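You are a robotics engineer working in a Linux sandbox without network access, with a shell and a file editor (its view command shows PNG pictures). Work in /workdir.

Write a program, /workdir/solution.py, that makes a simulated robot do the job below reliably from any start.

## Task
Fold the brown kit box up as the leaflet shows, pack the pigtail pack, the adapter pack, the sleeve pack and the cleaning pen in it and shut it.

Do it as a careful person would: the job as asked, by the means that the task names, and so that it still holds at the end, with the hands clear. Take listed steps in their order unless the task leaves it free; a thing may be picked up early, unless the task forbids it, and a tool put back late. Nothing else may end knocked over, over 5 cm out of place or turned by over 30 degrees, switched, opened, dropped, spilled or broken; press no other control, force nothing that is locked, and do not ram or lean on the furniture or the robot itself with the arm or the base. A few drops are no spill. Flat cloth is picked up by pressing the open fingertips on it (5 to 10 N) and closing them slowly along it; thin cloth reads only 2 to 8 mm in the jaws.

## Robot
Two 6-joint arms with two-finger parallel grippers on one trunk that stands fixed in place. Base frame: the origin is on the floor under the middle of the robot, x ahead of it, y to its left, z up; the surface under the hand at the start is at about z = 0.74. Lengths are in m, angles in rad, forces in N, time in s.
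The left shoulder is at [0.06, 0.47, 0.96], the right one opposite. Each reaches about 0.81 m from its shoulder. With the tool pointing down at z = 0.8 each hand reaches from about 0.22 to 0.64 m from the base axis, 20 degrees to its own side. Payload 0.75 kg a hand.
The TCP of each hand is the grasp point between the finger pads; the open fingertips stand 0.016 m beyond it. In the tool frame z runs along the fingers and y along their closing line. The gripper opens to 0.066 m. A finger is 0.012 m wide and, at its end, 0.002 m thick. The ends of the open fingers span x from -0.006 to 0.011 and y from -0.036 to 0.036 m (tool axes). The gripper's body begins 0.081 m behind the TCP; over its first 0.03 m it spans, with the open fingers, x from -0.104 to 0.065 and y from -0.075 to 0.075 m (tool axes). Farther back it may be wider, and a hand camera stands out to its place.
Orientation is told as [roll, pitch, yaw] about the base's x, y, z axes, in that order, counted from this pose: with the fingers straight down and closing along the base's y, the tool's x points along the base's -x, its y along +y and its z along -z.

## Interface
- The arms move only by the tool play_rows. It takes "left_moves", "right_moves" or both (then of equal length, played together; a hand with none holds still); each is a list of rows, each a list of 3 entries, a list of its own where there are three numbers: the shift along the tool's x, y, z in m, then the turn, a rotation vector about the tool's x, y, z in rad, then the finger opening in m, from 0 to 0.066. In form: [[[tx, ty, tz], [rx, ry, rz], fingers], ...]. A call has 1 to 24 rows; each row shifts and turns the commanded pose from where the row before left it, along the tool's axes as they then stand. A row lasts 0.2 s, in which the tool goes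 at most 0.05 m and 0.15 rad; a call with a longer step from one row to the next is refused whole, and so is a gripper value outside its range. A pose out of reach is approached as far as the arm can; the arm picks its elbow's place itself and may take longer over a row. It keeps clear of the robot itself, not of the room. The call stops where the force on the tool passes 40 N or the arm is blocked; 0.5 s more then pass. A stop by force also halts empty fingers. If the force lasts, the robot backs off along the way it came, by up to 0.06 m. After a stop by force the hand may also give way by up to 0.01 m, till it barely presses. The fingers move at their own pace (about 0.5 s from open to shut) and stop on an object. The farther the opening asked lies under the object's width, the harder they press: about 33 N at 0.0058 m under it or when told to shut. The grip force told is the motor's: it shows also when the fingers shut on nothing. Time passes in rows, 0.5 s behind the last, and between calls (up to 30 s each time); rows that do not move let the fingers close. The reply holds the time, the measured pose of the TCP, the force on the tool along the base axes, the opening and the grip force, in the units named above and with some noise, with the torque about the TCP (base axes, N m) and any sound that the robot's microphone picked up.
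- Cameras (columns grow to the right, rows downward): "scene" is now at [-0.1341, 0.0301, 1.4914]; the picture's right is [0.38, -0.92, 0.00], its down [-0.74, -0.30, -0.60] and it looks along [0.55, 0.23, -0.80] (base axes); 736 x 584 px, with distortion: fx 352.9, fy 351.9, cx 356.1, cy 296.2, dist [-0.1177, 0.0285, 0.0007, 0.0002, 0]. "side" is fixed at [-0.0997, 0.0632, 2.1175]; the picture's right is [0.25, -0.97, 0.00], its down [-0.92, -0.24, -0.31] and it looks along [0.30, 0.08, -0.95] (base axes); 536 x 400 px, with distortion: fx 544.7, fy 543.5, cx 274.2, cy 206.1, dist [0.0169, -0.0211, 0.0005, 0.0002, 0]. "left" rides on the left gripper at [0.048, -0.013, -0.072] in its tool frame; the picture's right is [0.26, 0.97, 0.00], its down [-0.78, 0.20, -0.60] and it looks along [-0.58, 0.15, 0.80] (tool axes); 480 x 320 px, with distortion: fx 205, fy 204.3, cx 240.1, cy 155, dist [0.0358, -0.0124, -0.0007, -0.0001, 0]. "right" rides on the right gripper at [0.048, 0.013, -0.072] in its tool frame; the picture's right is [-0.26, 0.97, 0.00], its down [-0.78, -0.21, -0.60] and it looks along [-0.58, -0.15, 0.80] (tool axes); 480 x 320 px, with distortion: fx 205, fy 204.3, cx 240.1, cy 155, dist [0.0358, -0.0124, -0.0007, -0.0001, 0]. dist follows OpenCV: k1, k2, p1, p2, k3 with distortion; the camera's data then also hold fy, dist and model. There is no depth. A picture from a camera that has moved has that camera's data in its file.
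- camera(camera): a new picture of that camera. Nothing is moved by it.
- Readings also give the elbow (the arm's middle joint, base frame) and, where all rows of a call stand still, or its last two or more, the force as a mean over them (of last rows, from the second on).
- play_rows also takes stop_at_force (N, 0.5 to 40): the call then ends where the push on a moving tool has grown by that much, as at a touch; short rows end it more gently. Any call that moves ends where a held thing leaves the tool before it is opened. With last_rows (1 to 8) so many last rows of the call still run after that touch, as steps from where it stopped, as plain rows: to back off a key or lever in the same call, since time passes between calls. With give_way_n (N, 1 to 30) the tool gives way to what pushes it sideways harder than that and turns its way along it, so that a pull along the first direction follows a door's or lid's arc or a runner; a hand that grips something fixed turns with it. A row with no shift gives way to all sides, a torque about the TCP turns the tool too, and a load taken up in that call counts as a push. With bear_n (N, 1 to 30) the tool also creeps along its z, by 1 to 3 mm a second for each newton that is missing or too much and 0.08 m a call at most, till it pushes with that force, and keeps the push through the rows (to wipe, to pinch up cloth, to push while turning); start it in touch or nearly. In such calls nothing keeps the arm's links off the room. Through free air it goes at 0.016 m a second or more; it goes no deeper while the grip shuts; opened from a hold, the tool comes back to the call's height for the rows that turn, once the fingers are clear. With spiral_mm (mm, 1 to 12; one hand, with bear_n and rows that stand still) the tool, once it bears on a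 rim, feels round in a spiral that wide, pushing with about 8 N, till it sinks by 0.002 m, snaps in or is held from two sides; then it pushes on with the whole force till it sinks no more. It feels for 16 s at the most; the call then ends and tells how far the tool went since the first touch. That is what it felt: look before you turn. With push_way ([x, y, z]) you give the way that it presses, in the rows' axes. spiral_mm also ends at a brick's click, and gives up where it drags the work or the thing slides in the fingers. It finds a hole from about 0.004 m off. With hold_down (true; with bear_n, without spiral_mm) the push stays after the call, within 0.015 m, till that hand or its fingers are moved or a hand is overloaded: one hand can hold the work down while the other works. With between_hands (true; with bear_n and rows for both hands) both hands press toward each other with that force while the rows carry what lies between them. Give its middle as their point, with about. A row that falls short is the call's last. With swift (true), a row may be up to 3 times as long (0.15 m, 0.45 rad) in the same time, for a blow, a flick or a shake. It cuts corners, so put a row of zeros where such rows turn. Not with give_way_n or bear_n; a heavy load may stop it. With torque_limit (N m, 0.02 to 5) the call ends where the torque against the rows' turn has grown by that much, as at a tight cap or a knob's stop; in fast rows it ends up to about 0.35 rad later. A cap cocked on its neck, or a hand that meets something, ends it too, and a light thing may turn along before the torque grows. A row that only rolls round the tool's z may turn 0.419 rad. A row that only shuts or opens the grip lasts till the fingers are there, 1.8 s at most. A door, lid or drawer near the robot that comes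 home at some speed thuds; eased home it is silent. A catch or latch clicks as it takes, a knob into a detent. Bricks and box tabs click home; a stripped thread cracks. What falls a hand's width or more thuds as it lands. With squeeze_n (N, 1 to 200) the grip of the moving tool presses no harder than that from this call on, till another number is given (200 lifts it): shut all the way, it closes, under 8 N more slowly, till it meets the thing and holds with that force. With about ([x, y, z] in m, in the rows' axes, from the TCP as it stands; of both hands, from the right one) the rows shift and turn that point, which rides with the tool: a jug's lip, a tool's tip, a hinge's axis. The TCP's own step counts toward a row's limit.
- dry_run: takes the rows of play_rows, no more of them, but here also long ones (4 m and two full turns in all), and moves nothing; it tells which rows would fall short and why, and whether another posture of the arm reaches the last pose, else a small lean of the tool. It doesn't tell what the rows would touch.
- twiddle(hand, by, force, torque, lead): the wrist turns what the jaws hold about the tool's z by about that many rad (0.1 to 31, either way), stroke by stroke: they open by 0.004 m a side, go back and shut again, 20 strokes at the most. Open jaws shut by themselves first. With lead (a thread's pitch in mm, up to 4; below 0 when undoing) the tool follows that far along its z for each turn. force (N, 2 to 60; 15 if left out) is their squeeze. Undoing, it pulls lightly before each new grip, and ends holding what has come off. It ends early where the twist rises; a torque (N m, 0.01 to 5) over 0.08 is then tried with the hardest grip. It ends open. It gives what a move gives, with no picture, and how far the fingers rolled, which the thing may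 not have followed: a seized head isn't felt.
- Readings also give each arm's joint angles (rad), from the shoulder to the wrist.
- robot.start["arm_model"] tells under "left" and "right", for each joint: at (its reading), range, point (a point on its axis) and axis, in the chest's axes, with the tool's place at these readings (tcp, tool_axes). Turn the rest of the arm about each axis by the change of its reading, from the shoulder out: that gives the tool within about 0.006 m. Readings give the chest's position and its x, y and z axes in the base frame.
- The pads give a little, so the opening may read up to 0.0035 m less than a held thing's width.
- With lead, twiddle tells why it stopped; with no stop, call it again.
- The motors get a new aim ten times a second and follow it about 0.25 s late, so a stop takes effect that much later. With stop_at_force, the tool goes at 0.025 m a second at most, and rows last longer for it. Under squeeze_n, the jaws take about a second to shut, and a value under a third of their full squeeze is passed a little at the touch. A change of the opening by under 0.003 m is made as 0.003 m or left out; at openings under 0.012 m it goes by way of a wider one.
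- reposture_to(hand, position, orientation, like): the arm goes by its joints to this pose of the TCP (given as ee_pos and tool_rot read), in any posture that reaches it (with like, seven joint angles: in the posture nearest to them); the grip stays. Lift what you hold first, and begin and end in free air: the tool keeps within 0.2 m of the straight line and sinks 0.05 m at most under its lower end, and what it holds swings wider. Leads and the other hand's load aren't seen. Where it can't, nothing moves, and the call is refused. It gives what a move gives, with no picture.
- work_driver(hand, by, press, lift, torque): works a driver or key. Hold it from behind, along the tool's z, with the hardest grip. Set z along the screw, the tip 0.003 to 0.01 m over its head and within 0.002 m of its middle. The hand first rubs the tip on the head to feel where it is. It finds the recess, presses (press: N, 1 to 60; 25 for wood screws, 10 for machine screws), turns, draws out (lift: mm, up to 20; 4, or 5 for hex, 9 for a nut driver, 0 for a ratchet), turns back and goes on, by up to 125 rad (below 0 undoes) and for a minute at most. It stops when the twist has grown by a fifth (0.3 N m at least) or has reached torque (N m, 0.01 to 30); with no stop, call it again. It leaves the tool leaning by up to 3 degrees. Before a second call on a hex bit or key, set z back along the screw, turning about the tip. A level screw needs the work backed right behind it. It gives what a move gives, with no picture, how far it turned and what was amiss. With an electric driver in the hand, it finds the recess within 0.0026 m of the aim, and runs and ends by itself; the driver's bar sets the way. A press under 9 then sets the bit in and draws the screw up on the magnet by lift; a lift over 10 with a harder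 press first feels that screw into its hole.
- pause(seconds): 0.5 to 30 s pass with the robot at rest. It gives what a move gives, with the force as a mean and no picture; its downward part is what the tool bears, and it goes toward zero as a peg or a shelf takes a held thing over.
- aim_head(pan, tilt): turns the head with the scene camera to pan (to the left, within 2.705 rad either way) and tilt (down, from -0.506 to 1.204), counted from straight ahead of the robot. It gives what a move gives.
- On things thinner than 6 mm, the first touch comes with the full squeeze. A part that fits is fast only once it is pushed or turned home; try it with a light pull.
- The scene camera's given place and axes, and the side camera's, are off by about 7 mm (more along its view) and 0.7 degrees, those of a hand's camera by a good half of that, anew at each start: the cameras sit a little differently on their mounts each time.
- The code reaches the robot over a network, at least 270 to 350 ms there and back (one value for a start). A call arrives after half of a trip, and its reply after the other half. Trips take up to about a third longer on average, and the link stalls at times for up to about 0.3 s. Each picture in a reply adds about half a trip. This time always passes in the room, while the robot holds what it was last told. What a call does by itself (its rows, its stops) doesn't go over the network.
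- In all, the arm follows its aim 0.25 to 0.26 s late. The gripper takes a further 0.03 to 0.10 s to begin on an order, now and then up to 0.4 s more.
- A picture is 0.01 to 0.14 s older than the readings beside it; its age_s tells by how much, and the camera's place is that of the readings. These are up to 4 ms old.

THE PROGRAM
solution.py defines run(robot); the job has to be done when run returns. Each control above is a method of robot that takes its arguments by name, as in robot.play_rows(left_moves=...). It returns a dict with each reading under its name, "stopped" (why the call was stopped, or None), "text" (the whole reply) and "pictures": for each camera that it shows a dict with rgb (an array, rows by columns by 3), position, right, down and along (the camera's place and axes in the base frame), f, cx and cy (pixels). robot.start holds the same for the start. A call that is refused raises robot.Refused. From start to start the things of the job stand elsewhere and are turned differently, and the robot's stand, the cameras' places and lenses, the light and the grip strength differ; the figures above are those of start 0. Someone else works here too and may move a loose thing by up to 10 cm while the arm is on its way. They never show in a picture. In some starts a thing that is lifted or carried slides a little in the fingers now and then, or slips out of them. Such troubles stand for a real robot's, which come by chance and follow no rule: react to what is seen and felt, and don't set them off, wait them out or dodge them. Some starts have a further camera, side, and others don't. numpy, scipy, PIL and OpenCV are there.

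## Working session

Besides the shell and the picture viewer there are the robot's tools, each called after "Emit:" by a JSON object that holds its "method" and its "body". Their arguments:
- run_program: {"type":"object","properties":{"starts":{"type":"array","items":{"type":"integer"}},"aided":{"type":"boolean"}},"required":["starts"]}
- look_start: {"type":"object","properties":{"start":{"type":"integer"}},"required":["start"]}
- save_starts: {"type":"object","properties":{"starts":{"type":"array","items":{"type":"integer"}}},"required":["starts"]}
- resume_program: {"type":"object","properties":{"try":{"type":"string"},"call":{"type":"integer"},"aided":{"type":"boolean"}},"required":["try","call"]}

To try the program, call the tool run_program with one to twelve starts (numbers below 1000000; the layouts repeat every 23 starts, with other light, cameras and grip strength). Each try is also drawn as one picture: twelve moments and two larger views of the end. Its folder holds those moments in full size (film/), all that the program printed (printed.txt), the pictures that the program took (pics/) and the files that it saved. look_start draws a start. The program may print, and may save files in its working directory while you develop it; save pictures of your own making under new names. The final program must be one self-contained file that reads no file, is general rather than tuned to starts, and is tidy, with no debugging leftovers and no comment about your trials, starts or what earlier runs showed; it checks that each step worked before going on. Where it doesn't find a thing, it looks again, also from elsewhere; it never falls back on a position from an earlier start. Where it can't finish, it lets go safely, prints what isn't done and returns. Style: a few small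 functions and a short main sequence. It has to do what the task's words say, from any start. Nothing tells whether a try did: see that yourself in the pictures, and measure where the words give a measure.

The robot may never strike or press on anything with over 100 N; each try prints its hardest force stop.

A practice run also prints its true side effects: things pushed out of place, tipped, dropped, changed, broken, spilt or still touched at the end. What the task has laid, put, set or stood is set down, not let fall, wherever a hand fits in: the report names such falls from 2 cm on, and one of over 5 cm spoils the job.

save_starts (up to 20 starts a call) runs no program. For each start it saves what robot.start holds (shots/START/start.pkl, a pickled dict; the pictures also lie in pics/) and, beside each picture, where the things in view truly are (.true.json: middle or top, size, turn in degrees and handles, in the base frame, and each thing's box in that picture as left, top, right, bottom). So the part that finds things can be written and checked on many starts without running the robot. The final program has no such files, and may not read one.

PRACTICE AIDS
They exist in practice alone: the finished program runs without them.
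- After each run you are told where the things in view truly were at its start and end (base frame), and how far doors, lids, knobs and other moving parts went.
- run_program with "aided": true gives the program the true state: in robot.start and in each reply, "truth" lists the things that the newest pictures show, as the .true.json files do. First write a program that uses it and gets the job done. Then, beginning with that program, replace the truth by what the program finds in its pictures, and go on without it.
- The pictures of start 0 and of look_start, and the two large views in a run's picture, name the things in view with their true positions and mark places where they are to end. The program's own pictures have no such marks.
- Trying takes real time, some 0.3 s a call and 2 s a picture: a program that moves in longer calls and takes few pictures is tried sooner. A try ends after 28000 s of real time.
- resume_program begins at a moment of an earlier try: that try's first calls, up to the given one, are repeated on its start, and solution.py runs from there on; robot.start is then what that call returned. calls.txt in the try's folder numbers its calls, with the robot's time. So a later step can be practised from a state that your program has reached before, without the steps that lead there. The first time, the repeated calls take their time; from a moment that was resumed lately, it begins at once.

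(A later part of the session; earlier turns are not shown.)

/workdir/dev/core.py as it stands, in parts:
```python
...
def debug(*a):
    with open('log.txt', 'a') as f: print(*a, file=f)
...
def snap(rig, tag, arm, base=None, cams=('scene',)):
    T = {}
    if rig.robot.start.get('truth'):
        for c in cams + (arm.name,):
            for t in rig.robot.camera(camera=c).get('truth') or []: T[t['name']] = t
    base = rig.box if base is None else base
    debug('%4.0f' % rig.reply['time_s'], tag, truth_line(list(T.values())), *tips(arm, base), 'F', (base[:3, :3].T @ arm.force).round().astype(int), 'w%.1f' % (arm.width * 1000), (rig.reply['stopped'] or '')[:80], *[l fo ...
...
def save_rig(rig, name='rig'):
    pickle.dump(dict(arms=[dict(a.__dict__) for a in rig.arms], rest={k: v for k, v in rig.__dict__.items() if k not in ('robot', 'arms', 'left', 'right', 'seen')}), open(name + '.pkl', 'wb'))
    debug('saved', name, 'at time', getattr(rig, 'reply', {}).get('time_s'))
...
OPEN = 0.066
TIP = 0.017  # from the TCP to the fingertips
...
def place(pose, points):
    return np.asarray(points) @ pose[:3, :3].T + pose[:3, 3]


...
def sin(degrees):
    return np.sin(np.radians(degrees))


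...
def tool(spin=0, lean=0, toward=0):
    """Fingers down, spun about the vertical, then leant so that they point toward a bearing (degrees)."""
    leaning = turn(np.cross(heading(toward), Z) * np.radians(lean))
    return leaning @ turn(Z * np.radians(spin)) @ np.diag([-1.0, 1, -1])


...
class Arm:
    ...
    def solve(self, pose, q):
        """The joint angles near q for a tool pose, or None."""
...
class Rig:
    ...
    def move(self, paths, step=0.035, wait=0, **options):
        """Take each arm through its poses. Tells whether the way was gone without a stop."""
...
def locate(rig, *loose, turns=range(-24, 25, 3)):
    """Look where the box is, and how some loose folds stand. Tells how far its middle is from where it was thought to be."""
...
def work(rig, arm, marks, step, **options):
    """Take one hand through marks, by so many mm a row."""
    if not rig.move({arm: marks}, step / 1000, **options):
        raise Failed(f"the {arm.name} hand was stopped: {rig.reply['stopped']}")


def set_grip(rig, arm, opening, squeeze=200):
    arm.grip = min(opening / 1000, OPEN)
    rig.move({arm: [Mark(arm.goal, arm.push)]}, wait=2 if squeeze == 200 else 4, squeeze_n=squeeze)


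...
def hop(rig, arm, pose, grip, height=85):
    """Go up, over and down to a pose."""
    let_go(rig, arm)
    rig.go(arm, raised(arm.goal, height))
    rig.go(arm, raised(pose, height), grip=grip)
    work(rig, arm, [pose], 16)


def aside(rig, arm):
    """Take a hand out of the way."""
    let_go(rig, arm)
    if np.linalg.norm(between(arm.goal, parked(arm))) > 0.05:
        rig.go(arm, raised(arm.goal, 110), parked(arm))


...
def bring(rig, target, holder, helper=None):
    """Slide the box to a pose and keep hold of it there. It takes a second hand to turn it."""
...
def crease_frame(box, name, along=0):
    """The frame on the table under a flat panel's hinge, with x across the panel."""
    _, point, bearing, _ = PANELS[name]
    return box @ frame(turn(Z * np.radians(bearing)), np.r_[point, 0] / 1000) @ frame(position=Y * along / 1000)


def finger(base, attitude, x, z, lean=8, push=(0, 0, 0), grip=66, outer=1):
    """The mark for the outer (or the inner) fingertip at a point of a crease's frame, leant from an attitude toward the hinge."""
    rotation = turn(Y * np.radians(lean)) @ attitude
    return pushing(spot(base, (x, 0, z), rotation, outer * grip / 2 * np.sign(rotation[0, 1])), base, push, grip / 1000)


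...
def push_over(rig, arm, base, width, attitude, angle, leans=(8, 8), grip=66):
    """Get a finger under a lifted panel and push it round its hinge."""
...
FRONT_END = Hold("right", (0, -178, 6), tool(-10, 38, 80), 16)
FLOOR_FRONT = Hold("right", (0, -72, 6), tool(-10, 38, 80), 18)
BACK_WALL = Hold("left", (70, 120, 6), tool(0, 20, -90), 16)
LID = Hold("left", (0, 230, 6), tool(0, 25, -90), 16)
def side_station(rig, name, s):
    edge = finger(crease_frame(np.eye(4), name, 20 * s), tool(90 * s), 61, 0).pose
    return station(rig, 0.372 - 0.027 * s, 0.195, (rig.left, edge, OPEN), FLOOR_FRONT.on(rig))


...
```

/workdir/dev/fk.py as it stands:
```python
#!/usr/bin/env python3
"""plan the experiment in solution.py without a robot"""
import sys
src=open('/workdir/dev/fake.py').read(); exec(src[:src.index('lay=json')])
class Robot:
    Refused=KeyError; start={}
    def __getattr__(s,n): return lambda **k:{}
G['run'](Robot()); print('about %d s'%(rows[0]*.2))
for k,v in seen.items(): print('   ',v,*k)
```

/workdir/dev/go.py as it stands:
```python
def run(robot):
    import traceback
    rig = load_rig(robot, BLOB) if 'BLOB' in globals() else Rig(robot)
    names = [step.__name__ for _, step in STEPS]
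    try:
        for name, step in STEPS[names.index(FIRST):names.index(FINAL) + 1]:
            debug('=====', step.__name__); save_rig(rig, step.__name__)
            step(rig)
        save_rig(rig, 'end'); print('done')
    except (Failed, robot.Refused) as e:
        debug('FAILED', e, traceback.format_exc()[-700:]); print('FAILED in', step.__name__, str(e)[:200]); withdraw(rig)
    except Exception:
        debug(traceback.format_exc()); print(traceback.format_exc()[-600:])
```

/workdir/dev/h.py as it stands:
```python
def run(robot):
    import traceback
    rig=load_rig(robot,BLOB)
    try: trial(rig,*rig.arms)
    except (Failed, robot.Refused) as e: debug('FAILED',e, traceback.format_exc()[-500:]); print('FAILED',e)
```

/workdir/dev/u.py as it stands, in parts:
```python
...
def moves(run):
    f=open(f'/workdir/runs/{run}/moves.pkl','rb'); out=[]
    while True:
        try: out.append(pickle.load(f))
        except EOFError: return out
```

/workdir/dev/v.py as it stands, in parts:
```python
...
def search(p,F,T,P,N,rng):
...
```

```bash
cd /workdir; cat > dev/e40.py <<'E'
def pinch_edge(rig, arm, base, width, attitude, angle=34, force=10, down=14):
    span = min(width + 12, 66)
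    mark = partial(finger, base, attitude, grip=span)
    work(rig, arm, [mark(width + 8, 9, 6), mark(width + 8, 0, 6, (0, 0, -2)), mark(width - 1, 0, 6, (-3, 0, -3)), mark(width - 1, 0, 2, (-3, 0, -down))], 4, wait=1)
    snap(rig, 'seated', arm, base)
    set_grip(rig, arm, 0, force)
    snap(rig, 'squeezed', arm, base)
    x = 1000 * place(np.linalg.solve(base, arm.pose), (0, -arm.width / 2 * np.sign(attitude[0, 1]), TIP))[0]
    marks = [finger(base, attitude, x, 3, -a, (0, 0, -down), 1000 * arm.width, -1)._replace(grip=0) for a in np.linspace(0, angle, 3)]
    for m in marks[1:] if angle > 15 else marks[-1:]:
        rig.move({arm: [m]}, 0.004, wait=1)
        snap(rig, 'lifted', arm, base)
    set_grip(rig, arm, 66)
    work(rig, arm, [arm.goal, mark(width + 12, 25, 0)], 8)
    snap(rig, 'set', arm, base)
def trial(rig,L,R):
    bring(rig, side_station(rig, "far side", 1), FRONT_END, BACK_WALL)
    for name, s in (("far side", 1), ("near side", -1)):
        bring(rig, side_station(rig, name, s), FLOOR_FRONT, LID)
        if s>0: save_rig(rig,'held')
        for angle,force in ((7,4),(7,7),(7,14),(24,7)):
            debug('--',name,angle,force); locate(rig)
            base=crease_frame(rig.box,name,20*s)
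            hop(rig,L,finger(base,tool(90*s),53.2+8,12,6).pose,OPEN,50 if (angle,force)!=(7,4) else 85)
            pinch_edge(rig,L,base,53.2,tool(90*s),angle,force)
        rig.folds[name]=15
        push_over(rig, L, crease_frame(rig.box, name, 20*s), 53.2, tool(90 * s), 132)
        rig.folds[name] = 68
        aside(rig, L)
E
./mk.py dev/e40.py 080_start7 raise_sides; python3 dev/fk.py
```

```text
080_start7 ['54 98.4 s play_rows']
about 187 s
```

Emit:
{"method": "resume_program", "body": {"try": "080_start7", "call": 54, "aided": true}}

```text
start 7: the program ran to its end; ended at 296 s after 117 calls; force stops 2, the hardest at 43 N; side effects: kit box is still touched; kit box lid is still touched; picture: runs/081_start7/film.png
truly, at the start (base frame, m): brown kit box middle [0.398, 0.134, 0.741], turned 4.0 degrees; pigtail pack middle [0.546, -0.128, 0.75], turned 83.0 degrees; brown kit box inside top [0.398, 0.136, 0.743], turned 4.0 degrees; adapter pack middle [0.391, -0.226, 0.751], turned 18.0 degrees; sleeve pack middle [0.463, -0.126, 0.749], turned 102.0 degrees; cleaning pen middle [0.318, -0.105, 0.749], turned -67.0 degrees; brown kit box left side middle [0.28, 0.125, 0.741], turned to 0.0 degrees (shut 90.0, open 0.0); brown kit box inner wall middle [0.411, -0.043, 0.741], turned to -0.0 degrees (shut 90.0, open 0.0); brown kit box left back ear middle [0.271, 0.242, 0.741], turned to 0.0 degrees (shut 90.0, open 0.0); brown kit box back wall middle [0.389, 0.252, 0.741], turned to -0.0 degrees (shut 90.0, open 0.0); brown kit box left front ear middle [0.289, 0.008, 0.741], turned to -0.0 degrees (shut 90.0, open 0.0); brown kit box wall top middle [0.409, -0.013, 0.741], turned to -0.0 degrees (shut 90.0, open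 0.0); brown kit box front wall middle [0.407, 0.016, 0.741], turned to -0.0 degrees (shut 90.0, open 0.0); brown kit box right side middle [0.515, 0.143, 0.741], turned to 0.0 degrees (shut 90.0, open 0.0); brown kit box right back ear middle [0.506, 0.261, 0.741], turned to 0.0 degrees (shut 90.0, open 0.0); brown kit box left lid wing middle [0.272, 0.36, 0.741], turned to 0.0 degrees (shut 90.0, open 0.0)
truly, at the end (base frame, m): brown kit box middle [0.383, 0.194, 0.741], turned 6.0 degrees; pigtail pack middle [0.546, -0.128, 0.75], turned 83.0 degrees; brown kit box inside top [0.383, 0.195, 0.743], turned 6.0 degrees; adapter pack middle [0.391, -0.226, 0.751], turned 18.0 degrees; sleeve pack middle [0.463, -0.126, 0.749], turned 102.0 degrees; cleaning pen middle [0.365, -0.135, 0.749], turned 2.0 degrees; brown kit box lid middle [0.361, 0.424, 0.741], turned to 0.0 degrees (shut 90.0, open 0.0); brown kit box front wall middle [0.395, 0.076, 0.742], turned to 0.0 degrees (shut 90.0, open 0.0); brown kit box wall top middle [0.398, 0.046, 0.742], turned to -0.0 degrees (shut 90.0, open 0.0); brown kit box inner wall middle [0.401, 0.017, 0.742], turned to 0.0 degrees (shut 90.0, open 0.0); brown kit box lid flap middle [0.35, 0.532, 0.742], turned to 0.0 degrees (shut 90.0, open 0.0); brown kit box left lid wing middle [0.253, 0.417, 0.742], turned to 0.1 degrees (shut 90.0, open 0.0); brown kit box right lid wing middle [0.468, 0.438, 0.742], turned to 0.1 degrees (shut 90.0, open 0.0); brown kit box right front ear middle [0.512, 0.088, 0.742], turned to 0.1 degrees (shut 90.0, open 0.0); brown kit box back wall middle [0.372, 0.311, 0.741], turned to -0.0 degrees (shut 90.0, open 0.0); brown kit box left front ear middle [0.277, 0.065, 0.742], turned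 to 0.0 degrees (shut 90.0, open 0.0)
truly, parts that move: brown kit box left side turns from 90 (shut) to 0 (open) degrees: 0 at the start, 0 to 0.1 on the way, 0 at the end; brown kit box inner wall turns from 90 (shut) to 0 (open) degrees: -0 at the start, -0 to 0.1 on the way, 0 at the end; brown kit box left back ear turns from 90 (shut) to 0 (open) degrees: 0 at the start, 0 to 0.1 on the way, 0.1 at the end; brown kit box back wall turns from 90 (shut) to 0 (open) degrees: -0 at the start, -0 to -0 on the way, -0 at the end; brown kit box left front ear turns from 90 (shut) to 0 (open) degrees: -0 at the start, -0 to -0 on the way, 0 at the end; brown kit box wall top turns from 90 (shut) to 0 (open) degrees: -0 at the start, -0 to -0 on the way, -0 at the end; brown kit box front wall turns from 90 (shut) to 0 (open) degrees: -0 at the start, -0 to 0.1 on the way, 0 at the end; brown kit box right side turns from 90 (shut) to 0 (open) degrees: 0 at the start, 0 to 11.3 on the way, 0.1 at the end
FAILED the left hand was stopped: stopped in row 10 (left hand): the force on the tool passed its limit at 43 N (the readings are from after the stop); the commanded pose is now the measured one
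```

```bash
cd /workdir; cut -c1-190 runs/081_start7/log.txt | grep -v "^   [cpas]" | tail -60; cat dev/moves.py; cat dev/sheet.py
```

```text
station 0.345 0.195 [0.345 0.195] 0.0 0.062
located [0.405 0.134] 5.0 {} [341, 341] [0.398 0.134 4]
located [0.405 0.134] 5.0 {} [294, 294] [0.398 0.134 4]
located [0.346 0.193] -0.8 {} [241, 241] [0.340 0.194 -1]
station 0.345 0.195 [0.345 0.195] 0.0 0.062
located [0.347 0.193] -0.6 {} [250, 250] [0.341 0.193 -1]
saved held at time 139.8
-- far side 7 4
located [0.346 0.19 ] -0.7 {} [251, 251] [0.339 0.191 -1]
 151 seated [0.339 0.190 -1] [52 -1  1] [-14  -1   4] F [13 -5  6] w66.0 
 159 squeezed [0.336 0.190 0] [49  1  2] [-9  1  4] F [ 9 -2  6] w58.5 
 162 lifted [0.336 0.190 0] [34  0  8] [-9  1  4] F [ 0 -1 11] w43.7 
 167 set [0.335 0.190 0] [64 -1 26] [-1 -1 26] F [-6  4  2] w65.8 
-- far side 7 7
located [0.342 0.189] 0.7 {} [232, 231] [0.335 0.190 0]
 176 seated [0.335 0.190 0] [52  0  1] [-13   0   4] F [14 -5  6] w66.0 
 183 squeezed [0.335 0.190 1] [52  1  1] [-14   0   4] F [10 -3  4] w65.5 
 186 lifted [0.335 0.190 1] Rs=11 [51  1 11] [-14   1   4] F [ 8 -6  7] w65.0 
 191 set [0.334 0.190 1] Rs=-0 [65  0 26] [-1 -1 26] F [-6  5  1] w66.0 
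-- far side 7 14
located [0.34  0.189] 1.2 {} [232, 232] [0.334 0.190 1]
 199 seated [0.334 0.190 1] [53  0  1] [-13   0   4] F [12 -4  6] w66.0 
 207 squeezed [0.328 0.191 3] [45  5  3] [2 5 4] F [16 -4  6] w42.9 
 210 lifted [0.328 0.191 3] [30  3  7] [5 3 4] F [-4  2 13] w25.0 
 215 set [0.327 0.191 3] [67 -2 27] [ 1 -2 27] F [-7  4  1] w65.8 
-- far side 24 7
located [0.333 0.189] 3.4 {} [222, 224] [0.327 0.191 3]
 224 seated [0.327 0.191 3] [53  0  1] [-13   0   4] F [12 -5  8] w66.0 
 231 squeezed [0.327 0.191 3] [52  1  1] [-13   0   4] F [ 8 -1  6] w65.8 
 234 lifted [0.327 0.191 3] [36  0 13] [-13   1   4] F [-2  0 11] w50.2 
 238 lifted [0.327 0.191 3] [9 5 7] F [ 2 -2 -3] w0.0 
 243 set [0.320 0.191 6] [66 -1 26] [ 1 -2 26] F [-5  4  2] w65.5 
 248 folded [0.320 0.191 6] [-35  -3  32] [-100   -2   43] F [ 7 -5 -4] w65.5 
station 0.399 0.195 [0.399 0.195] 0.0 0.018
located [0.392 0.196] 11.2 {} [221, 221] [0.384 0.196 11]
located [0.392 0.196] 11.1 {} [180, 180] [0.384 0.196 11]
   STOP 272.1 stopped in row 7 (left hand): the force on the tool passed its limit at 40 N (the readings are from after the stop); the commanded pose is now the measured one
located [0.392 0.195] 6.3 {} [257, 257] [0.384 0.195 6]
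located [0.392 0.195] 6.3 {} [257, 257] [0.384 0.195 6]
located [0.391 0.194] 6.3 {} [214, 214] [0.383 0.194 6]
   STOP 293.4 stopped in row 10 (left hand): the force on the tool passed its limit at 43 N (the readings are from after the stop); the commanded pose is now the measured one
FAILED the left hand was stopped: stopped in row 10 (left hand): the force on the tool passed its limit at 43 N (the readings are from after the stop); the commanded pose is now the measured
    work(rig, arm, [Mark(pose, arm.push), Mark(pose, -force * Z)], 4)
    ~~~~^^^^^^^^^^^^^^^^^^^^^^^^^^^^^^^^^^^^^^^^^^^^^^^^^^^^^^^^^^^^^
  File "solution.py", line 921, in work
    raise Failed(f"the {arm.name} hand was stopped: {rig.reply['stopped']}")
<run_path>.Failed: the left hand was stopped: stopped in row 10 (left hand): the force on the tool passed its limit at 43 N (the readings are from after the stop); the commanded pose is now 

import pickle,glob,sys,numpy as np
np.set_printoptions(suppress=True,precision=3,linewidth=200)
f=open(glob.glob('/workdir/runs/%s*'%sys.argv[1])[0]+'/moves.pkl','rb'); M=[]
try:
    while 1: M.append(pickle.load(f))
except EOFError: pass
for m in M:
    if float(sys.argv[2])<=m['t']<=float(sys.argv[3]):
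        print(m['t'],m['n'],[l for l in m['text'].split('\n') if not l.startswith(('time_s','left_','right_','chest','head'))])
        for n in m['n']:
            a=m['arms'][n[:-6]]; print('   q',a['q'],'aim',a['aim'],'F',a['force'],'p',a['pose'][:3,3],'cmd',a['command'][:3,3])
import sys,glob,cv2
from u import grid
run=glob.glob('/workdir/runs/%s*'%sys.argv[1])[0]
ims=[]
for a in sys.argv[3:]:
    n,*crop=a.split(':')
    f=glob.glob(f'{run}/pics/{n}*.png') or glob.glob(f'{run}/film/{n}*.png'); im=cv2.imread(f[0])
    if crop:
        x,y,w,h=map(int,crop[0].split(',')); im=cv2.resize(im[y:y+h,x:x+w],(480,int(480*h/w)),interpolation=cv2.INTER_CUBIC)
    ims.append(im)
cv2.imwrite('/workdir/dev/a.png',grid(ims,int(sys.argv[2])))
```

```bash
cd /workdir; for r in runs/0[2-7]*; do f=$r/log.txt; [ -f $f ] || f=$r/printed.txt; n=$(grep -c "lifted\|'edge'\| edge " $f 2>/dev/null); [ "$n" != "0" ] && echo "== $r $n"; done | tr '\n' ' '; echo; for r in 057 058; do cut -c1-150 runs/${r}_start7/printed.txt | grep "lifted\| edge\|seated"; done
```

```text
== runs/021_start7 2 == runs/024_start7 2 == runs/027_start7 2 == runs/030_start7 1 == runs/033_start7 2 == runs/037_start7 2 == runs/038_start7 2 == runs/039_start7 2 == runs/040_start7 2 == runs/042_start7 2 == runs/045_start7 2 == runs/046_start7 1 == runs/047_start7 4 == runs/050_start7 4 == runs/051_start7 4 == runs/052_start7 8 == runs/053_start7 11 == runs/054_start7 4 == runs/055_start7 2 == runs/056_start7 2 == runs/057_start7 3 == runs/063_start7 15 == runs/064_start7 3 == runs/065_start7 6 == runs/066_start7 17 == runs/067_start7 2 == runs/068_start7 6 
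 365 edge box [0.352, 0.122, 0.741] yaw 3.0 | IW=9 WT=57 FW=5 LFe=61 RFe=64 Rs=66 Ls=68 [50.6 -3.7  3.1] [ 4.5 -4.2 29.2] F [ 9. -4. -0.] w53.0 
 369 lifted True box [0.353, 0.122, 0.741] yaw 3.0 | IW=7 WT=48 FW=48 LFe=66 RFe=66 Rs=65 Ls=64 [36.2 -3.6 31.1] [-3.  -4.3 53.6] F [ 5.  1. -5.] w45.
 421 lifted box [0.359, 0.105, 0.748] yaw 2.0 tilt 4 | WT=73 RFe=90 FW=90 IW=107 LFe=90 Rs=88 Ls=88 BW=4 [19.4 -1.1 42.8] [ 5.8 -0.8 37.1] F [ 2.  3. 
```

```bash
cd /workdir; for r in 047 050 051 052 053 054 055 056 063 064 065 066 067 068; do echo "== $r"; f=runs/${r}_start7/log.txt; [ -f $f ] || f=runs/${r}_start7/printed.txt; grep -h "lifted\| edge\|seated" $f | sed 's/box \[/[/; s/ yaw//; s/, 0.74[0-9]//' | cut -c1-170 | head -24; done | cut -c1-160 | head -120
```

```text
== 047
 316 edge [0.354, 0.195] 3.0 | Ls=68 Rs=69 LFe=85 RFe=87 [51.3 -0.7 -0.7] [-9.4 -0.8  8. ] F [10. -1.  3.] w61.4 
 319 lifted 13 [0.354, 0.195] 3.0 | IW=2 WT=2 FW=3 Ls=68 Rs=69 LFe=85 RFe=87 [50.3 -0.3  8.7] [-8.1 -0.8 16.7] F [-4.  9. -6.] w59.0 
 321 lifted 34 [0.354, 0.195] 3.0 | IW=9 WT=10 FW=6 Ls=68 Rs=69 LFe=85 RFe=87 [46.1 -0.2 26.6] [-12.6  -0.7  34.8] F [13. -3. -1.] w59.3 
 324 lifted 55 [0.354, 0.196] 3.0 | IW=22 WT=36 Ls=68 LFe=85 RFe=87 Rs=69 [25.8 -0.2 47. ] [-32.   -1.3  56.2] F [16. -7.  4.] w58.5 
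== 050
 387 edge [0.354, 0.121] 3.0 | IW=8 FW=2 WT=60 LFe=85 RFe=86 Ls=68 Rs=69 [53.3 -1.5  1.3] [ 2.8 -1.7 29.9] F [10. -3. -0.] w58.0 
 389 lifted 10 [0.354, 0.121] 3.0 | IW=8 WT=60 FW=9 LFe=85 RFe=86 Ls=68 Rs=69 [52.5 -1.3  8.1] [ 2.3 -1.8 36.5] F [ 4.  2. -7.] w57.7 
 392 lifted 26 [0.355, 0.122] 3.0 | IW=8 WT=60 FW=24 LFe=85 RFe=86 Ls=68 Rs=69 [48.4 -1.3 20.7] [ 0.9 -1.7 47.6] F [ 5. -0. -7.] w54.6 
 394 lifted 42 [0.355, 0.122] 3.0 | IW=6 WT=53 FW=54 LFe=85 RFe=86 Ls=68 Rs=69 [31.9 -1.2 41.4] [-8.1 -1.8 64.6] F [1. 3. 0.] w46.3 
== 051
 387 edge [0.354, 0.121] 3.0 | IW=8 FW=2 WT=60 RFe=86 LFe=85 Ls=68 Rs=69 [53.8 -0.5  1.2] [ 3.6 -0.7 29.8] F [ 9. -2. -0.] w57.7 
 389 lifted 8 [0.354, 0.121] 3.0 | IW=8 WT=60 FW=7 RFe=86 LFe=85 Ls=68 Rs=69 [53.  -0.2  6. ] [ 2.8 -0.5 34.6] F [ 1.  6. -8.] w57.7 
 392 lifted 20 [0.354, 0.121] 3.0 | IW=8 WT=60 FW=18 RFe=86 LFe=85 Ls=68 Rs=69 [50.6 -0.3 16.2] [ 3.3 -0.7 42.8] F [ 5.  1. -8.] w54.3 
 395 lifted 32 [0.355, 0.121] 3.0 | IW=8 WT=59 FW=43 RFe=86 LFe=85 Ls=68 Rs=69 [39.  -0.1 34.7] [ 1.  -0.5 56.6] F [ 4.  2. -5.] w43.9 
== 052
 312 edge [0.355, 0.194] 3.0 | Ls=68 Rs=66 LFe=61 RFe=64 [52.1 -2.1 -0.6] [-7.6 -2.3  7.6] F [ 6. -2. -1.] w60.3 
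 315 lifted 12 [0.355, 0.194] 3.0 | IW=1 WT=2 FW=3 Ls=68 Rs=66 LFe=61 RFe=64 [52.1 -2.1  7.8] [-7.2 -2.7 15.6] F [ 4.  1. -6.] w59.8 
 317 lifted 31 [0.355, 0.194] 3.0 | IW=7 WT=8 FW=5 Ls=68 LFe=61 Rs=66 RFe=64 [48.9 -1.5 22.3] [-11.2  -1.5  30.2] F [10. -3. -2.] w60.6 
 320 lifted 50 [0.355, 0.195] 3.0 | LFe=61 Ls=68 RFe=64 Rs=66 [ 11.  -12.5  44.3] [-32.3 -13.9  51.1] F [ 3. -2.  0.] w43.9 
 371 edge [0.354, 0.122] 3.0 | LFe=61 RFe=64 Ls=68 Rs=66 [ 34.3 -11.9   7.8] [ -2.8 -13.   29.3] F [ 0.  1. -2.] w42.9 
 374 lifted 7 [0.354, 0.122] 3.0 | LFe=61 RFe=64 Ls=68 Rs=66 [ -0.8 -12.1  31.4] [ -0.8 -12.1  31.4] F [-1.  0. -6.] w0.0 
 376 lifted 18 [0.354, 0.122] 3.0 | LFe=61 RFe=64 Ls=68 Rs=66 [ -5.1 -11.7  43. ] [ -5.1 -11.7  43. ] F [-1.  1. -5.] w0.0 
 378 lifted 30 [0.354, 0.122] 3.0 | LFe=61 RFe=64 Ls=68 Rs=66 [ -9.3 -10.6  52.5] [ -9.3 -10.6  52.5] F [-0.  2. -5.] w0.0 
== 053
 311 edge [0.354, 0.194] 3.0 | Ls=68 Rs=66 LFe=61 RFe=64 [52.5 -0.7 -0.7] [-8.  -1.   7.7] F [ 0.  5. -0.] w61.1 
 318 lifted True [0.355, 0.198] 3.0 | IW=32 WT=40 LFe=61 RFe=64 Ls=68 Rs=66 [18.   1.5 50.5] [-23.3   0.8  57.1] F [13. -4.  9.] w41.9 
 368 edge [0.353, 0.124] 3.0 | WT=13 IW=13 LFe=61 RFe=64 Ls=68 Rs=66 [ 35.8 -11.3   8.6] [ -2.8 -12.6  31.1] F [-0.  0. -1.] w44.7 
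 372 lifted False [0.353, 0.124] 3.0 | LFe=61 WT=13 RFe=64 Ls=68 IW=13 Rs=66 [-14.7 -18.1  56.2] [-14.7 -18.1  56.2] F [-0.  1. -5.] w0.0 
 382 edge [0.353, 0.124] 3.0 | WT=13 IW=13 LFe=61 RFe=64 Ls=68 Rs=66 [ 33.6 -11.8  10.1] [ -2.2 -12.9  31.1] F [ 3. -3. -0.] w41.6 
 387 lifted False [0.353, 0.124] 3.0 | LFe=61 WT=13 RFe=64 Ls=68 Rs=66 IW=13 [-16.9 -17.4  58.8] [-16.9 -17.4  58.8] F [-1.  2. -5.] w0.0 
 397 edge [0.353, 0.124] 3.0 | WT=13 IW=13 LFe=61 RFe=64 Ls=68 Rs=66 [ 34.1 -11.7   9. ] [ -4.4 -12.8  31.6] F [-1.  2.  0.] w44.7 
 402 lifted False [0.353, 0.124] 3.0 | LFe=61 WT=13 RFe=64 Ls=68 Rs=66 IW=13 [-15.9 -17.8  56.5] [-15.9 -17.8  56.5] F [ 0.  1. -5.] w0.0 
 412 edge [0.353, 0.124] 3.0 | WT=13 IW=12 LFe=61 RFe=64 Ls=68 Rs=66 [ 32.4 -12.6  10.6] [ -3.5 -13.7  31.6] F [-1.  1. -0.] w41.6 
 417 lifted False [0.353, 0.124] 3.0 | LFe=61 WT=13 RFe=64 Ls=68 Rs=66 IW=12 [-19.1 -17.7  58.4] [-19.1 -17.7  58.4] F [-0. -0. -5.] w0.0 
FAILED a panel's edge could not be lifted
== 054
 311 edge [0.355, 0.194] 3.0 | Ls=68 Rs=66 RFe=64 LFe=61 [52.4 -0.4 -0.7] [-7.8 -0.5  7.7] F [-1.  5. -1.] w60.8 
 317 lifted True [0.355, 0.197] 3.0 | IW=23 WT=36 LFe=61 RFe=64 Ls=68 Rs=66 [24.6  1.5 47.3] [-26.5   0.8  55.2] F [16. -5.  8.] w51.7 
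 367 edge [0.352, 0.122] 3.0 | IW=9 WT=58 FW=3 LFe=61 RFe=64 Rs=66 Ls=68 [51.7 -3.1  2.5] [ 1.6 -3.6 31. ] F [ 8. -3.  0.] w57.7 
 371 lifted True [0.353, 0.122] 3.0 | IW=6 WT=44 FW=53 LFe=69 RFe=69 Rs=64 Ls=62 [33.8 -2.5 37.7] [-4.4 -3.1 59.9] F [ 8. -1. -1.] w44.2 
== 055
 365 edge [0.353, 0.122] 3.0 | WT=57 IW=9 FW=5 LFe=61 RFe=64 Rs=66 Ls=68 [49.8 -3.1  2.4] [ 3.5 -3.7 28.8] F [ 7. -2. -0.] w53.3 
 370 lifted True [0.353, 0.122] 3.0 | IW=5 WT=42 FW=51 LFe=68 RFe=68 Rs=64 Ls=63 [32.3 -3.2 31.8] [-3.7 -3.8 52.6] F [ 4.  2. -5.] w41.6 
== 056
 365 edge [0.353, 0.122] 3.0 | IW=9 WT=57 FW=5 LFe=61 RFe=64 Rs=66 Ls=68 [50.3 -3.8  2.7] [ 4.  -4.3 29.1] F [ 6. -1. -0.] w53.3 
 369 lifted True [0.353, 0.122] 3.0 | IW=7 WT=45 FW=49 LFe=66 RFe=67 Rs=64 Ls=63 [34.3 -3.3 31.9] [-3.5 -4.2 53.8] F [ 3.  4. -5.] w43.7 
== 063
 667 edge [0.373, -0.087] -4.0 | [-16.5  -1.   10.3] [43.5 -0.7  1.6] F [8. 2. 5.] w60.6 
 672 lifted True [0.373, -0.087] -4.0 | Fl=11 [-44.9   8.   46.1] [-1.8  6.1 39.2] F [ 0. -0. -5.] w43.7 
 693 edge [0.373, -0.088] -4.0 | Fl=39 [45.1  1.   3. ] [-15.4   1.   11.5] F [16. -2. -3.] w61.1 
 698 lifted False [0.373, -0.088] -4.0 | Fl=39 [ -4.2 -16.5  34. ] [-32.7 -15.1  39.3] F [ 9. -5. -4.] w29.1 
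 707 edge [0.374, -0.087] -3.0 | Fl=39 [43.4 -0.7  3.4] [-15.5  -0.2  12. ] F [12. -1. -3.] w59.5 
 712 lifted True [0.375, -0.087] -3.0 | Fl=38 [ -5.2 -16.5  33.8] [-35.8 -15.   39.6] F [ 7. -3. -5.] w31.2 
 734 edge [0.374, -0.087] -3.0 | Fl=38 [-16.2   0.5  10.5] [44.6  0.8  1.6] F [12. -3.  5.] w61.4 
 739 lifted False [0.373, -0.088] -4.0 | Lw=1 Fl=38 [-21.4  -3.7  43.4] [-13.5  -3.3  42. ] F [ 1.  1. -4.] w8.1 
 748 edge [0.373, -0.088] -4.0 | Fl=38 [-18.1   0.6  11.3] [42.8  0.7  1.9] F [10. -4.  4.] w61.6 
 754 lifted False [0.373, -0.088] -4.0 | Lw=1 Fl=38 [-18.5  -3.6  44.2] [-18.5  -3.6  44.2] F [ 0.  1. -5.] w0.0 
 763 edge [0.372, -0.088] -4.0 | Lw=1 Fl=38 [-19.4   1.9  10.8] [41.3  1.7  1.5] F [10. -4.  2.] w61.4 
 768 lifted False [0.372, -0.088] -5.0 | Fl=38 [-32.6  -3.4  46.5] [-10.9  -2.5  42.6] F [-2.  2. -5.] w22.1 
 777 edge [0.371, -0.089] -5.0 | Fl=38 [-18.6   1.5  11.4] [38.7  2.1  2.6] F [ 8. -2.  3.] w58.0 
 783 lifted False [0.371, -0.089] -5.0 | Fl=38 [-22.6  -3.2  45.3] [-22.6  -3.2  45.3] F [ 1.  0. -6.] w0.0 
FAILED a panel's edge could not be lifted
== 064
 666 edge [0.374, -0.086] -4.0 | [-16.4   2.1   4.3] [44.5  1.6  0. ] F [12. -6.  9.] w61.1 
 691 edge [0.381, -0.094] -5.0 | [41.6 -1.   1.4] [-17.2  -1.6   5.8] F [ 9. -3.  5.] w59.0 
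 718 edge [0.381, -0.094] -5.0 | Rw=1 [-14.2   0.7  17.1] [42.5  2.   1.7] F [13.  8. 16.] w58.8 
== 065
 685 edge [0.375, -0.121] -5.0 | [-14.2   1.4   4.4] [44.8  0.5 -0.7] F [12. -9.  9.] w59.3 
 693 lifted True [0.375, -0.122] -5.0 | Lw=47 [-26.    1.5  35.9] [32.8  1.2 31.1] F [16. -6.  3.] w59.0 
 733 edge [0.375, -0.122] -4.0 | Lw=96 [41.3 -2.6  1.2] [-16.5  -2.4   6.3] F [ 20. -10.  -3.] w58.0 
 740 lifted True [0.378, -0.12] -3.0 | Lw=96 Rw=10 [-14.4 -29.7  27.8] [-56.8 -27.1  34. ] F [ 13. -10.  -4.] w42.9 
 778 edge [0.381, -0.121] -1.0 | Rw=82 Lw=96 [-9.6 -1.5 21.5] [45.  -0.4  1.5] F [13.  6. 14.] w58.2 
 785 lifted True [0.38, -0.121] -1.0 | Fl=1 Rw=82 Lw=96 [-41.6  15.6  54.3] [-8.2 13.5 41.2] F [ 1.  2. -4.] w35.9 
== 066
 685 edge [0.374, -0.122] -5.0 | [-14.3   1.    4.2] [44.8  0.2 -0.8] F [12. -9.  9.] w59.3 
 688 seated [0.374, -0.122] -5.0 | [-8.   0.6  3.6] [44.4  0.  -0.6] F [ 7. -1. 21.] w52.5 
 695 lifted True [0.376, -0.124] -5.0 | Lw=48 [-24.    1.7  37. ] [25.2  1.6 32.5] F [13. -3.  0.] w49.4 
 737 edge [0.376, -0.126] -5.0 | Lw=92 [41.8 -2.3  1.4] [-16.2  -2.4   6.8] F [17. -6. -5.] w58.2 
 740 seated [0.376, -0.126] -5.0 | Lw=92 [41.5 -1.6  1.1] [-12.4  -1.7   5.5] F [10. -3. 16.] w54.1 
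 747 lifted False [0.376, -0.124] -3.0 | Lw=92 Rw=5 [-13.4 -26.8  28. ] [-44.3 -25.   32.3] F [ 9. -7. -5.] w31.2 
 755 edge [0.376, -0.124] -3.0 | Rw=7 Lw=92 [34.4 -4.   2.9] [-14.5  -3.9   7.7] F [ 4.  2. -2.] w49.1 
 758 seated [0.376, -0.123] -3.0 | Rw=5 Lw=92 [34.1 -3.5  1.2] [-12.   -3.5   5. ] F [18. -9.  1.] w46.3 
 765 lifted False [0.378, -0.121] -2.0 | Rw=88 Lw=91 [-5.9 -9.9 34.5] [-36.9  -9.4  38.2] F [ 7.  0. -3.] w31.2 
 774 edge [0.378, -0.121] -2.0 | Rw=42 Lw=91 [ 21.3 -17.1   0.7] [-21.6 -15.7   5.4] F [10. -7. -3.] w43.2 
 776 seated [0.378, -0.121] -2.0 | Rw=76 Lw=91 [ -5.1 -13.3   2.5] [-15.9 -13.1   3.6] F [-1.  2.  4.] w10.9 
 783 lifted True [0.384, -0.114, 0.756] 2.0 tilt 9 | Rw=75 Lw=90 [-22.7  -2.1  30.3] [-26.   -2.1  30.7] F [ 26. -10. -10.] w3.4 
 823 edge [0.383, -0.118] 1.0 | Rw=45 Lw=88 [-15.   -0.8   5.7] [41.5 -0.   0.8] F [11.  7. 10.] w56.7 
 826 seated [0.382, -0.118] 1.0 | Rw=45 Lw=88 [-14.8  -0.9   5.8] [41.4 -0.1  0.9] F [10.  5. 17.] w56.4 
 833 lifted False [0.381, -0.12] 0.0 | Fl=41 Rw=45 Lw=88 [-46.4  -2.3  52.4] [-3.8 -4.3 47.2] F [ 4. -1.  1.] w42.9 
 841 edge [0.381, -0.12] 0.0 | Fl=41 Rw=45 Lw=88 [-21.   -1.1   6.7] [37.7 -0.8  1.2] F [ 8.  4. 10.] w59.0 
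 844 seated [0.381, -0.12] 0.0 | Fl=48 Rw=45 Lw=88 [-10.4   1.1   3.7] [20.2  1.1  1.1] F [ 9.  6. 15.] w30.7 
 851 lifted False [0.381, -0.12] 0.0 | Fl=86 Lid=3 Rw=45 Lw=88 [-8.9  8.  22.6] [-5.5  8.  22.3] F [ 11.   2. -14.] w3.4 
 860 edge [0.38, -0.121] 0.0 | Fl=57 Rw=45 Lw=88 [-24.2   4.    5.6] [19.3  3.1  1.1] F [3. 2. 2.] w43.7 
 862 seated [0.38, -0.121] 0.0 | Fl=82 Rw=45 Lw=88 [-12.1   3.1   3.5] [-4.4  3.   2.8] F [11.  9. 19.] w7.8 
 869 lifted False [0.38, -0.121] 0.0 | Fl=82 Lid=6 Rw=45 Lw=88 [-13.    1.4  20.5] [-7.   1.5 20.1] F [ 18.   2. -16.] w6.0 
 878 edge [0.38, -0.122] 0.0 | Fl=57 Rw=45 Lw=88 [-26.4   4.9   6.1] [16.2  3.7  1.6] F [1. 0. 1.] w42.9 
 881 seated [0.38, -0.122] 0.0 | Fl=85 Rw=45 Lw=88 [-13.1   3.3   3.3] [-6.3  3.2  2.8] F [11. 10. 18.] w6.8 
 887 lifted False [0.38, -0.124] -1.0 | Fl=80 Lid=4 Rw=45 Lw=88 [-11.3   0.2  16.9] [-8.7  0.3 16.7] F [ 1. -1. -0.] w2.6 stopped in row 12 (right hand): the fo
== 067
 687 seated [0.375, -0.121] -5.0 | [-13.5   0.6   5.8] [44.7  0.3 -0.3] F [ 7. -2. 16.] w58.5 
 690 lifted [0.375, -0.123] -5.0 | Lw=15 [-15.6   0.6  17. ] [39.7  0.6 11. ] F [ 10.   2. -10.] w55.6 
 700 seated [0.375, -0.123] -5.0 | [-15.    0.8   5.3] [40.3  0.5 -0.5] F [10. -6. 13.] w55.6 
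 704 lifted [0.376, -0.124] -6.0 | Lw=28 [-20.    1.7  25.3] [33.   1.3 19.7] F [13. -2. -6.] w53.3 
== 068
 680 seated [0.378, -0.111] -5.0 | [-13.2   0.7   5.9] [44.7  0.2 -0.2] F [ 6. -0. 21.] w58.2 
 684 lifted [0.379, -0.113] -6.0 | Lw=21 [-17.4   1.   21.3] [37.7  0.9 15.4] F [11.  0. -8.] w55.4 
 694 seated [0.378, -0.113] -6.0 | Lw=5 [-19.4   1.    6. ] [39.6  0.8 -0.3] F [10. -5. 15.] w59.3 
 699 lifted [0.379, -0.113] -6.0 | Lw=84 [-39.1   1.2  43.2] [ 6.5  2.2 37.6] F [ 4.  1. -5.] w46.0 
 748 seated [0.357, -0.111] 1.0 | Lw=99 [41.   0.2  1.1] [-14.1  -0.4   6.8] F [ 9. -0.  6.] w55.4 
 752 lifted [0.356, -0.107] 2.0 | Lw=99 Rw=4 [ -8.8 -21.6  18.2] [-47.2 -19.4  24.3] F [ 9. -8. -5.] w39.0 
 762 seated [0.356, -0.107] 2.0 | Rw=4 Lw=99 [34.7 -3.1  0.9] [-19.2  -3.3   6.5] F [17. -9. -0.] w54.1 
 767 lifted [0.358, -0.104] 4.0 | Rw=78 Lw=99 [ 5.6 -0.9 37.1] [-34.8  -1.   42. ] F [11. -3. -2.] w40.6 
 808 seated [0.364, -0.101] 5.0 | Rw=54 Lw=99 [-20.8   0.2   7.2] [38.6  0.9  0.8] F [15.  7. 23.] w59.8 
 812 lifted [0.363, -0.103] 5.0 | Fl=26 Rw=54 Lw=99 [-30.2  -0.5  26.8] [29.7 -0.7 20. ] F [13.  0. -4.] w60.3 
 822 seated [0.363, -0.104] 5.0 | Fl=8 Rw=54 Lw=99 [-14.3   0.1   7.5] [49.   1.9  0.8] F [10.  2. 27.] w63.7 
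 827 lifted [0.363, -0.104] 5.0 | Fl=85 Rw=54 Lw=99 [-32.9   2.7  42.7] [-1.1  2.  38.5] F [ 2. -0. -6.] w32.0 
```

```bash
cd /workdir; python3 dev/moves.py 081 262 294 | cut -c1-250
```

```text
262.2 {'left_moves': 1} ["left joints allow a turn about the tool's z of: [2.967, -2.967]"]
   q [ 0.522 -0.42   1.929 -0.075  1.664 -0.062] aim [ 0.532 -0.421  1.925 -0.079  1.662 -0.055] F [ 3.2 -1.8  1.3] p [0.26  0.362 1.079] cmd [0.261 0.371 1.078]
264.6 {'left_moves': 8} ["left joints allow a turn about the tool's z of: [2.443, -3.491]"]
   q [-0.123  0.093  2.379  0.586  0.797 -0.495] aim [-0.123  0.089  2.378  0.569  0.792 -0.482] F [0.6 0.3 3.4] p [0.345 0.426 0.84 ] cmd [0.332 0.427 0.831]
266.4 {'left_moves': 5} ["left joints allow a turn about the tool's z of: [2.269, -3.84]"]
   q [-0.118  0.317  2.403  0.798  0.624 -0.756] aim [-0.123  0.312  2.403  0.778  0.609 -0.75 ] F [0.2 0.7 3.2] p [0.344 0.424 0.776] cmd [0.33  0.423 0.768]
270.0 {'left_moves': 10} ["left joints allow a turn about the tool's z of: [2.094, -3.84]"]
   q [-0.115  0.371  2.404  0.861  0.58  -0.838] aim [-0.122  0.365  2.4    0.837  0.578 -0.82 ] F [-1.4 -0.5 24.2] p [0.344 0.424 0.76 ] cmd [0.326 0.426 0.747]
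272.1 {'right_moves': 11, 'left_moves': 11} ["left joints allow a turn about the tool's z of: [2.269, -3.84]", "right joints allow a turn about the tool's z of: [2.269, -3.665]", 'stops so far: 1, the hardest at 40 N', 'stopped in row 7 (left hand): 
   q [0.926 1.107 0.879 0.564 0.721 0.674] aim [0.936 1.084 0.936 0.564 0.615 0.705] F [-5.1 -8.3  1.1] p [0.399 0.109 0.757] cmd [0.397 0.091 0.738]
   q [-0.106  0.407  2.3    0.756  0.627 -0.782] aim [-0.107  0.48   2.134  0.605  0.74  -0.733] F [6.8 0.  2.6] p [0.369 0.426 0.762] cmd [0.377 0.429 0.744]
275.2 {'left_moves': 11} ["left joints allow a turn about the tool's z of: [2.967, -2.967]", 'stops so far: 1, the hardest at 40 N']
   q [ 0.529 -0.423  1.934 -0.082  1.664 -0.058] aim [ 0.532 -0.421  1.925 -0.079  1.662 -0.055] F [ 1.1 -0.2 -2.8] p [0.259 0.362 1.078] cmd [0.263 0.368 1.082]
277.5 {'right_moves': 3} ["right joints allow a turn about the tool's z of: [2.269, -3.84]", 'stops so far: 1, the hardest at 40 N']
   q [0.925 0.956 0.874 0.483 0.851 0.772] aim [0.926 0.964 0.879 0.492 0.849 0.772] F [ 1.1  0.7 -4.1] p [0.401 0.11  0.845] cmd [0.403 0.104 0.863]
278.6 {'right_moves': 1} ["right joints allow a turn about the tool's z of: [2.269, -3.665]", 'stops so far: 1, the hardest at 40 N']
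   q [0.919 0.954 0.892 0.55  0.817 0.663] aim [0.922 0.962 0.9   0.553 0.809 0.662] F [ 9.8 12.5 -2.1] p [0.402 0.113 0.847] cmd [0.404 0.106 0.859]
280.4 {'right_moves': 5} ["right joints allow a turn about the tool's z of: [2.443, -3.491]", 'stops so far: 1, the hardest at 40 N']
   q [0.918 1.074 0.89  0.615 0.711 0.574] aim [0.922 1.075 0.904 0.622 0.708 0.572] F [-4.1 -4.4  3.4] p [0.404 0.114 0.779] cmd [0.404 0.106 0.775]
284.2 {'right_moves': 10} ["right joints allow a turn about the tool's z of: [2.443, -3.491]", 'stops so far: 1, the hardest at 40 N']
   q [0.916 1.106 0.896 0.633 0.707 0.554] aim [0.922 1.104 0.895 0.636 0.692 0.554] F [ 2.1  3.6 18.6] p [0.4   0.109 0.756] cmd [0.385 0.082 0.711]
285.2 {'left_moves': 1} ["left joints allow a turn about the tool's z of: [2.967, -2.967]", 'stops so far: 1, the hardest at 40 N']
   q [ 0.534 -0.425  1.928 -0.085  1.667 -0.058] aim [ 0.532 -0.421  1.925 -0.079  1.662 -0.055] F [ 0.4 -0.1 -2.3] p [0.259 0.362 1.08 ] cmd [0.263 0.368 1.082]
287.6 {'left_moves': 8} ["left joints allow a turn about the tool's z of: [2.443, -3.491]", 'stops so far: 1, the hardest at 40 N']
   q [-0.128  0.151  2.293  0.52   0.848 -0.514] aim [-0.121  0.157  2.277  0.528  0.849 -0.515] F [-4.4  0.1  2.1] p [0.36  0.433 0.839] cmd [0.358 0.43  0.833]
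289.4 {'left_moves': 5} ["left joints allow a turn about the tool's z of: [2.269, -3.665]", 'stops so far: 1, the hardest at 40 N']
   q [-0.128  0.354  2.321  0.686  0.667 -0.733] aim [-0.121  0.36   2.301  0.684  0.673 -0.726] F [0.9 0.8 3.1] p [0.359 0.433 0.774] cmd [0.35  0.427 0.767]
293.4 {'left_moves': 10} ["left joints allow a turn about the tool's z of: [2.269, -3.84]", 'stops so far: 2, the hardest at 43 N', 'stopped in row 10 (left hand): the force on the tool passed its limit at 43 N (the readings are from after the stop);
   q [-0.127  0.398  2.323  0.732  0.635 -0.785] aim [-0.116  0.406  2.301  0.731  0.639 -0.78 ] F [-1.9 -0.7  4.5] p [0.358 0.432 0.761] cmd [0.345 0.427 0.746]
```

```bash
cd /workdir; cat > dev/grip.py <<'E'
import pickle,glob,sys,re,numpy as np
np.set_printoptions(suppress=True,precision=1,linewidth=200)
f=open(glob.glob('/workdir/runs/%s*'%sys.argv[1])[0]+'/moves.pkl','rb'); M=[]
try:
    while 1: M.append(pickle.load(f))
except EOFError: pass
for m in M:
    if float(sys.argv[2])<=m['t']<=float(sys.argv[3]):
        for n in m['n']:
            s=n[:-6]; a=m['arms'][s]; g=lambda k: re.search(s+'_'+k+': (.*)',m['text']).group(1)
            print(m['t'],s[0],m['n'][n],m['options'],'w',g('grip_width'),'gf',g('grip_force'),'F',a['force'],'T',g('ft_torque'),'dq',1000*(a['q']-a['aim']),'p',1000*(a['pose'][:3,3]-m['box'][:3,3]))
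E
python3 dev/grip.py 081 149 163; python3 dev/grip.py 081 175 187;python3 dev/grip.py 081 223 239; python3 dev/grip.py 080_start7 148 161
```

```text
151.1 l 12 {} w 0.066 gf 0.1 F [12.5 -4.9  6. ] T [-0.02, 0.16, 0.06] dq [ 1.  -0.5 -4.9  4.   8.6  0.7] p [111.5  17.5  19.6]
158.6 l 5 {'squeeze_n': 4} w 0.0585 gf 3.4 F [ 8.7 -2.2  6.1] T [-0.12, 0.08, 0.13] dq [-3.9 -2.2 -3.3  5.2  8.2  1.1] p [112.6  19.5  20. ]
162.0 l 4 {} w 0.0437 gf 1.1 F [-0.3 -1.  11. ] T [-0.15, 0.38, 0.0] dq [ 5.9 -4.5  8.6  8.7 17.2 -3.3] p [102.6  19.1  23.1]
175.6 l 12 {} w 0.066 gf 0.1 F [14.2 -5.1  6. ] T [-0.04, 0.36, 0.06] dq [-2.6 -4.6  3.2  6.4 -0.1 -6.5] p [111.4  21.6  19.6]
183.2 l 5 {'squeeze_n': 7} w 0.0655 gf 8.1 F [10.4 -3.1  3.6] T [-0.12, 0.01, 0.06] dq [-2.6 -4.5  3.1  5.8  2.8 -2.1] p [110.9  22.   19.6]
185.6 l 4 {} w 0.065 gf 6.6 F [ 8.4 -5.9  7.1] T [0.03, 0.65, 0.07] dq [ -4.4  -2.2   0.3  10.9   5.4 -10.1] p [107.6  22.4  24.6]
223.7 l 12 {} w 0.066 gf 0.4 F [12.1 -4.2  7.7] T [-0.06, 0.47, 0.08] dq [-3.6 -4.1  2.6  8.  -0.7 -5.6] p [110.5  27.   19.4]
231.2 l 5 {'squeeze_n': 7} w 0.0658 gf 9.0 F [ 7.8 -0.2  5.6] T [-0.15, 0.02, 0.05] dq [-2.9 -4.4  3.3  6.   0.1 -1.6] p [110.2  27.2  19.4]
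234.5 l 5 {} w 0.0502 gf 0.5 F [-2.  -0.6 10.6] T [-0.17, 0.24, -0.15] dq [ 6.6 -4.2 10.5 13.3 10.3 -9.5] p [98.4 26.5 25.4]
237.6 l 5 {} w 0.0 gf 0.1 F [ 2.6 -1.9 -2.7] T [0.02, 0.0, -0.04] dq [ 3.2 14.2 11.2 14.8  4.  -3.1] p [92.1 30.2 22.4]
148.4 l 17 {} w 0.066 gf 0.0 F [-7.1  4.   1.2] T [0.12, 0.2, -0.02] dq [ 1.4 -0.6  1.   7.3 -0.4 -6. ] p [120.7  16.5 102. ]
150.3 l 5 {} w 0.066 gf 0.0 F [ 0.6 -1.3  3.1] T [0.16, 0.12, -0.06] dq [ 2.2  0.1  1.1  7.  -0.6 -2. ] p [120.5  16.4  32.1]
151.9 l 4 {} w 0.0658 gf 0.2 F [-5.7  3.6  8.9] T [-0.08, -0.25, 0.01] dq [ 2.  -5.7  5.5  6.3  0.7  1.7] p [120.   16.9  21.9]
153.8 l 5 {'squeeze_n': 4.5} w 0.059 gf 3.7 F [15.5 -5.1 -3.8] T [0.05, -0.14, 0.04] dq [ 0.4  0.7 -6.   1.8 18.3  6.7] p [116.3  18.5  21.8]
155.7 l 3 {} w 0.0554 gf 3.2 F [11.7 -3.7 11.6] T [0.01, -0.32, 0.08] dq [-2.9 -1.7 -2.3  1.   1.3  4.4] p [117.6  18.8  21.3]
159.8 l 11 {'squeeze_n': 8} w 0.039 gf 0.0 F [ 1.   0.1 -3.6] T [-0.03, -0.07, -0.07] dq [54.   1.7 15.9 16.3 47.6  0.7] p [80.3  3.7 44.3]
```

```bash
cd /workdir; cat > dev/e41.py <<'E'
def peek(rig,arm,base,tag,name='right side',width=53.2):
    T=[t for t in rig.robot.camera(camera='scene')['truth'] if 'box' in t['name']]
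    a=[t['now'] for t in T if t['name'].endswith(name)]; b=[t for t in T if t['name']=='brown kit box'][0]
    tip=max((1000*place(np.linalg.inv(base)@arm.pose,(0,s*arm.width/2,TIP)) for s in (-1,1)),key=lambda p:p[0])
    debug('%4.0f %-6s'%(rig.reply['time_s'],tag),'tip',tip.round(1),'edge %.1f'%(width*sin(a[0])) if a else '-','w %.1f gf %.1f'%(1000*arm.width,rig.reply[arm.name+'_grip_force']),'F',(base[:3,:3].T@arm.force).round().astype(int),b['centre'][:2],b['yaw'])
def trial(rig,L,R):
    name,s,width='far side',1,53.2
    for k,(lean,P,sq) in enumerate(((6,6,0),(6,12,0),(25,8,0),(6,14,7),(6,9,4.5))):
        debug('--',lean,P,sq); locate(rig)
        base=crease_frame(rig.box,name,20*s); mark=partial(finger,base,tool(90*s),lean=lean,grip=56)
        hop(rig,L,mark(width+8,12).pose,0.056,50 if k else 85)
        work(rig,L,[mark(width+8,9),mark(width+8,0,push=(0,0,-3)),mark(width,0,push=(0,0,-3)),mark(width,0,push=(-P,0,-3))],4,wait=1)
        peek(rig,L,base,'seat')
        g=(lambda m:m._replace(grip=0)) if sq else (lambda m:m)
        if sq:
            rig.move({L:[g(mark(width,0.3,push=(-P,0,-3)))]},0.00011,squeeze_n=sq); peek(rig,L,base,'squeez')
        for z in (1,3,6,9,11):
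            work(rig,L,[g(mark(np.sqrt(width**2-z*z),z,push=(-P,0,0)))],2); peek(rig,L,base,str(z))
        L.grip=OPEN; rig.move({L:[L.goal,mark(width+12,15).pose]},0.006,squeeze_n=200)
E
./mk.py dev/e41.py 081_start7 held; python3 dev/fk.py
```

```text
081_start7 ['74 139.8 s play_rows']
FAILED 'truth' Traceback (most recent call last):
  File "solution.py", line 1583, in run
    try: trial(rig,*rig.arms)
         ~~~~~^^^^^^^^^^^^^^^
  File "solution.py", line 1597, in trial
    peek(rig,L,base,'seat')
    ~~~~^^^^^^^^^^^^^^^^^^^
  File "solution.py", line 1586, in peek
    T=[t for t in rig.robot.camera(camera='scene')['truth'] if 'box' in t['name']]
                  ~~~~~~~~~~~~~~~~~~~~~~~~~~~~~~~~^^^^^^^^^
KeyError: 'truth'

FAILED 'truth'
about 9 s
```

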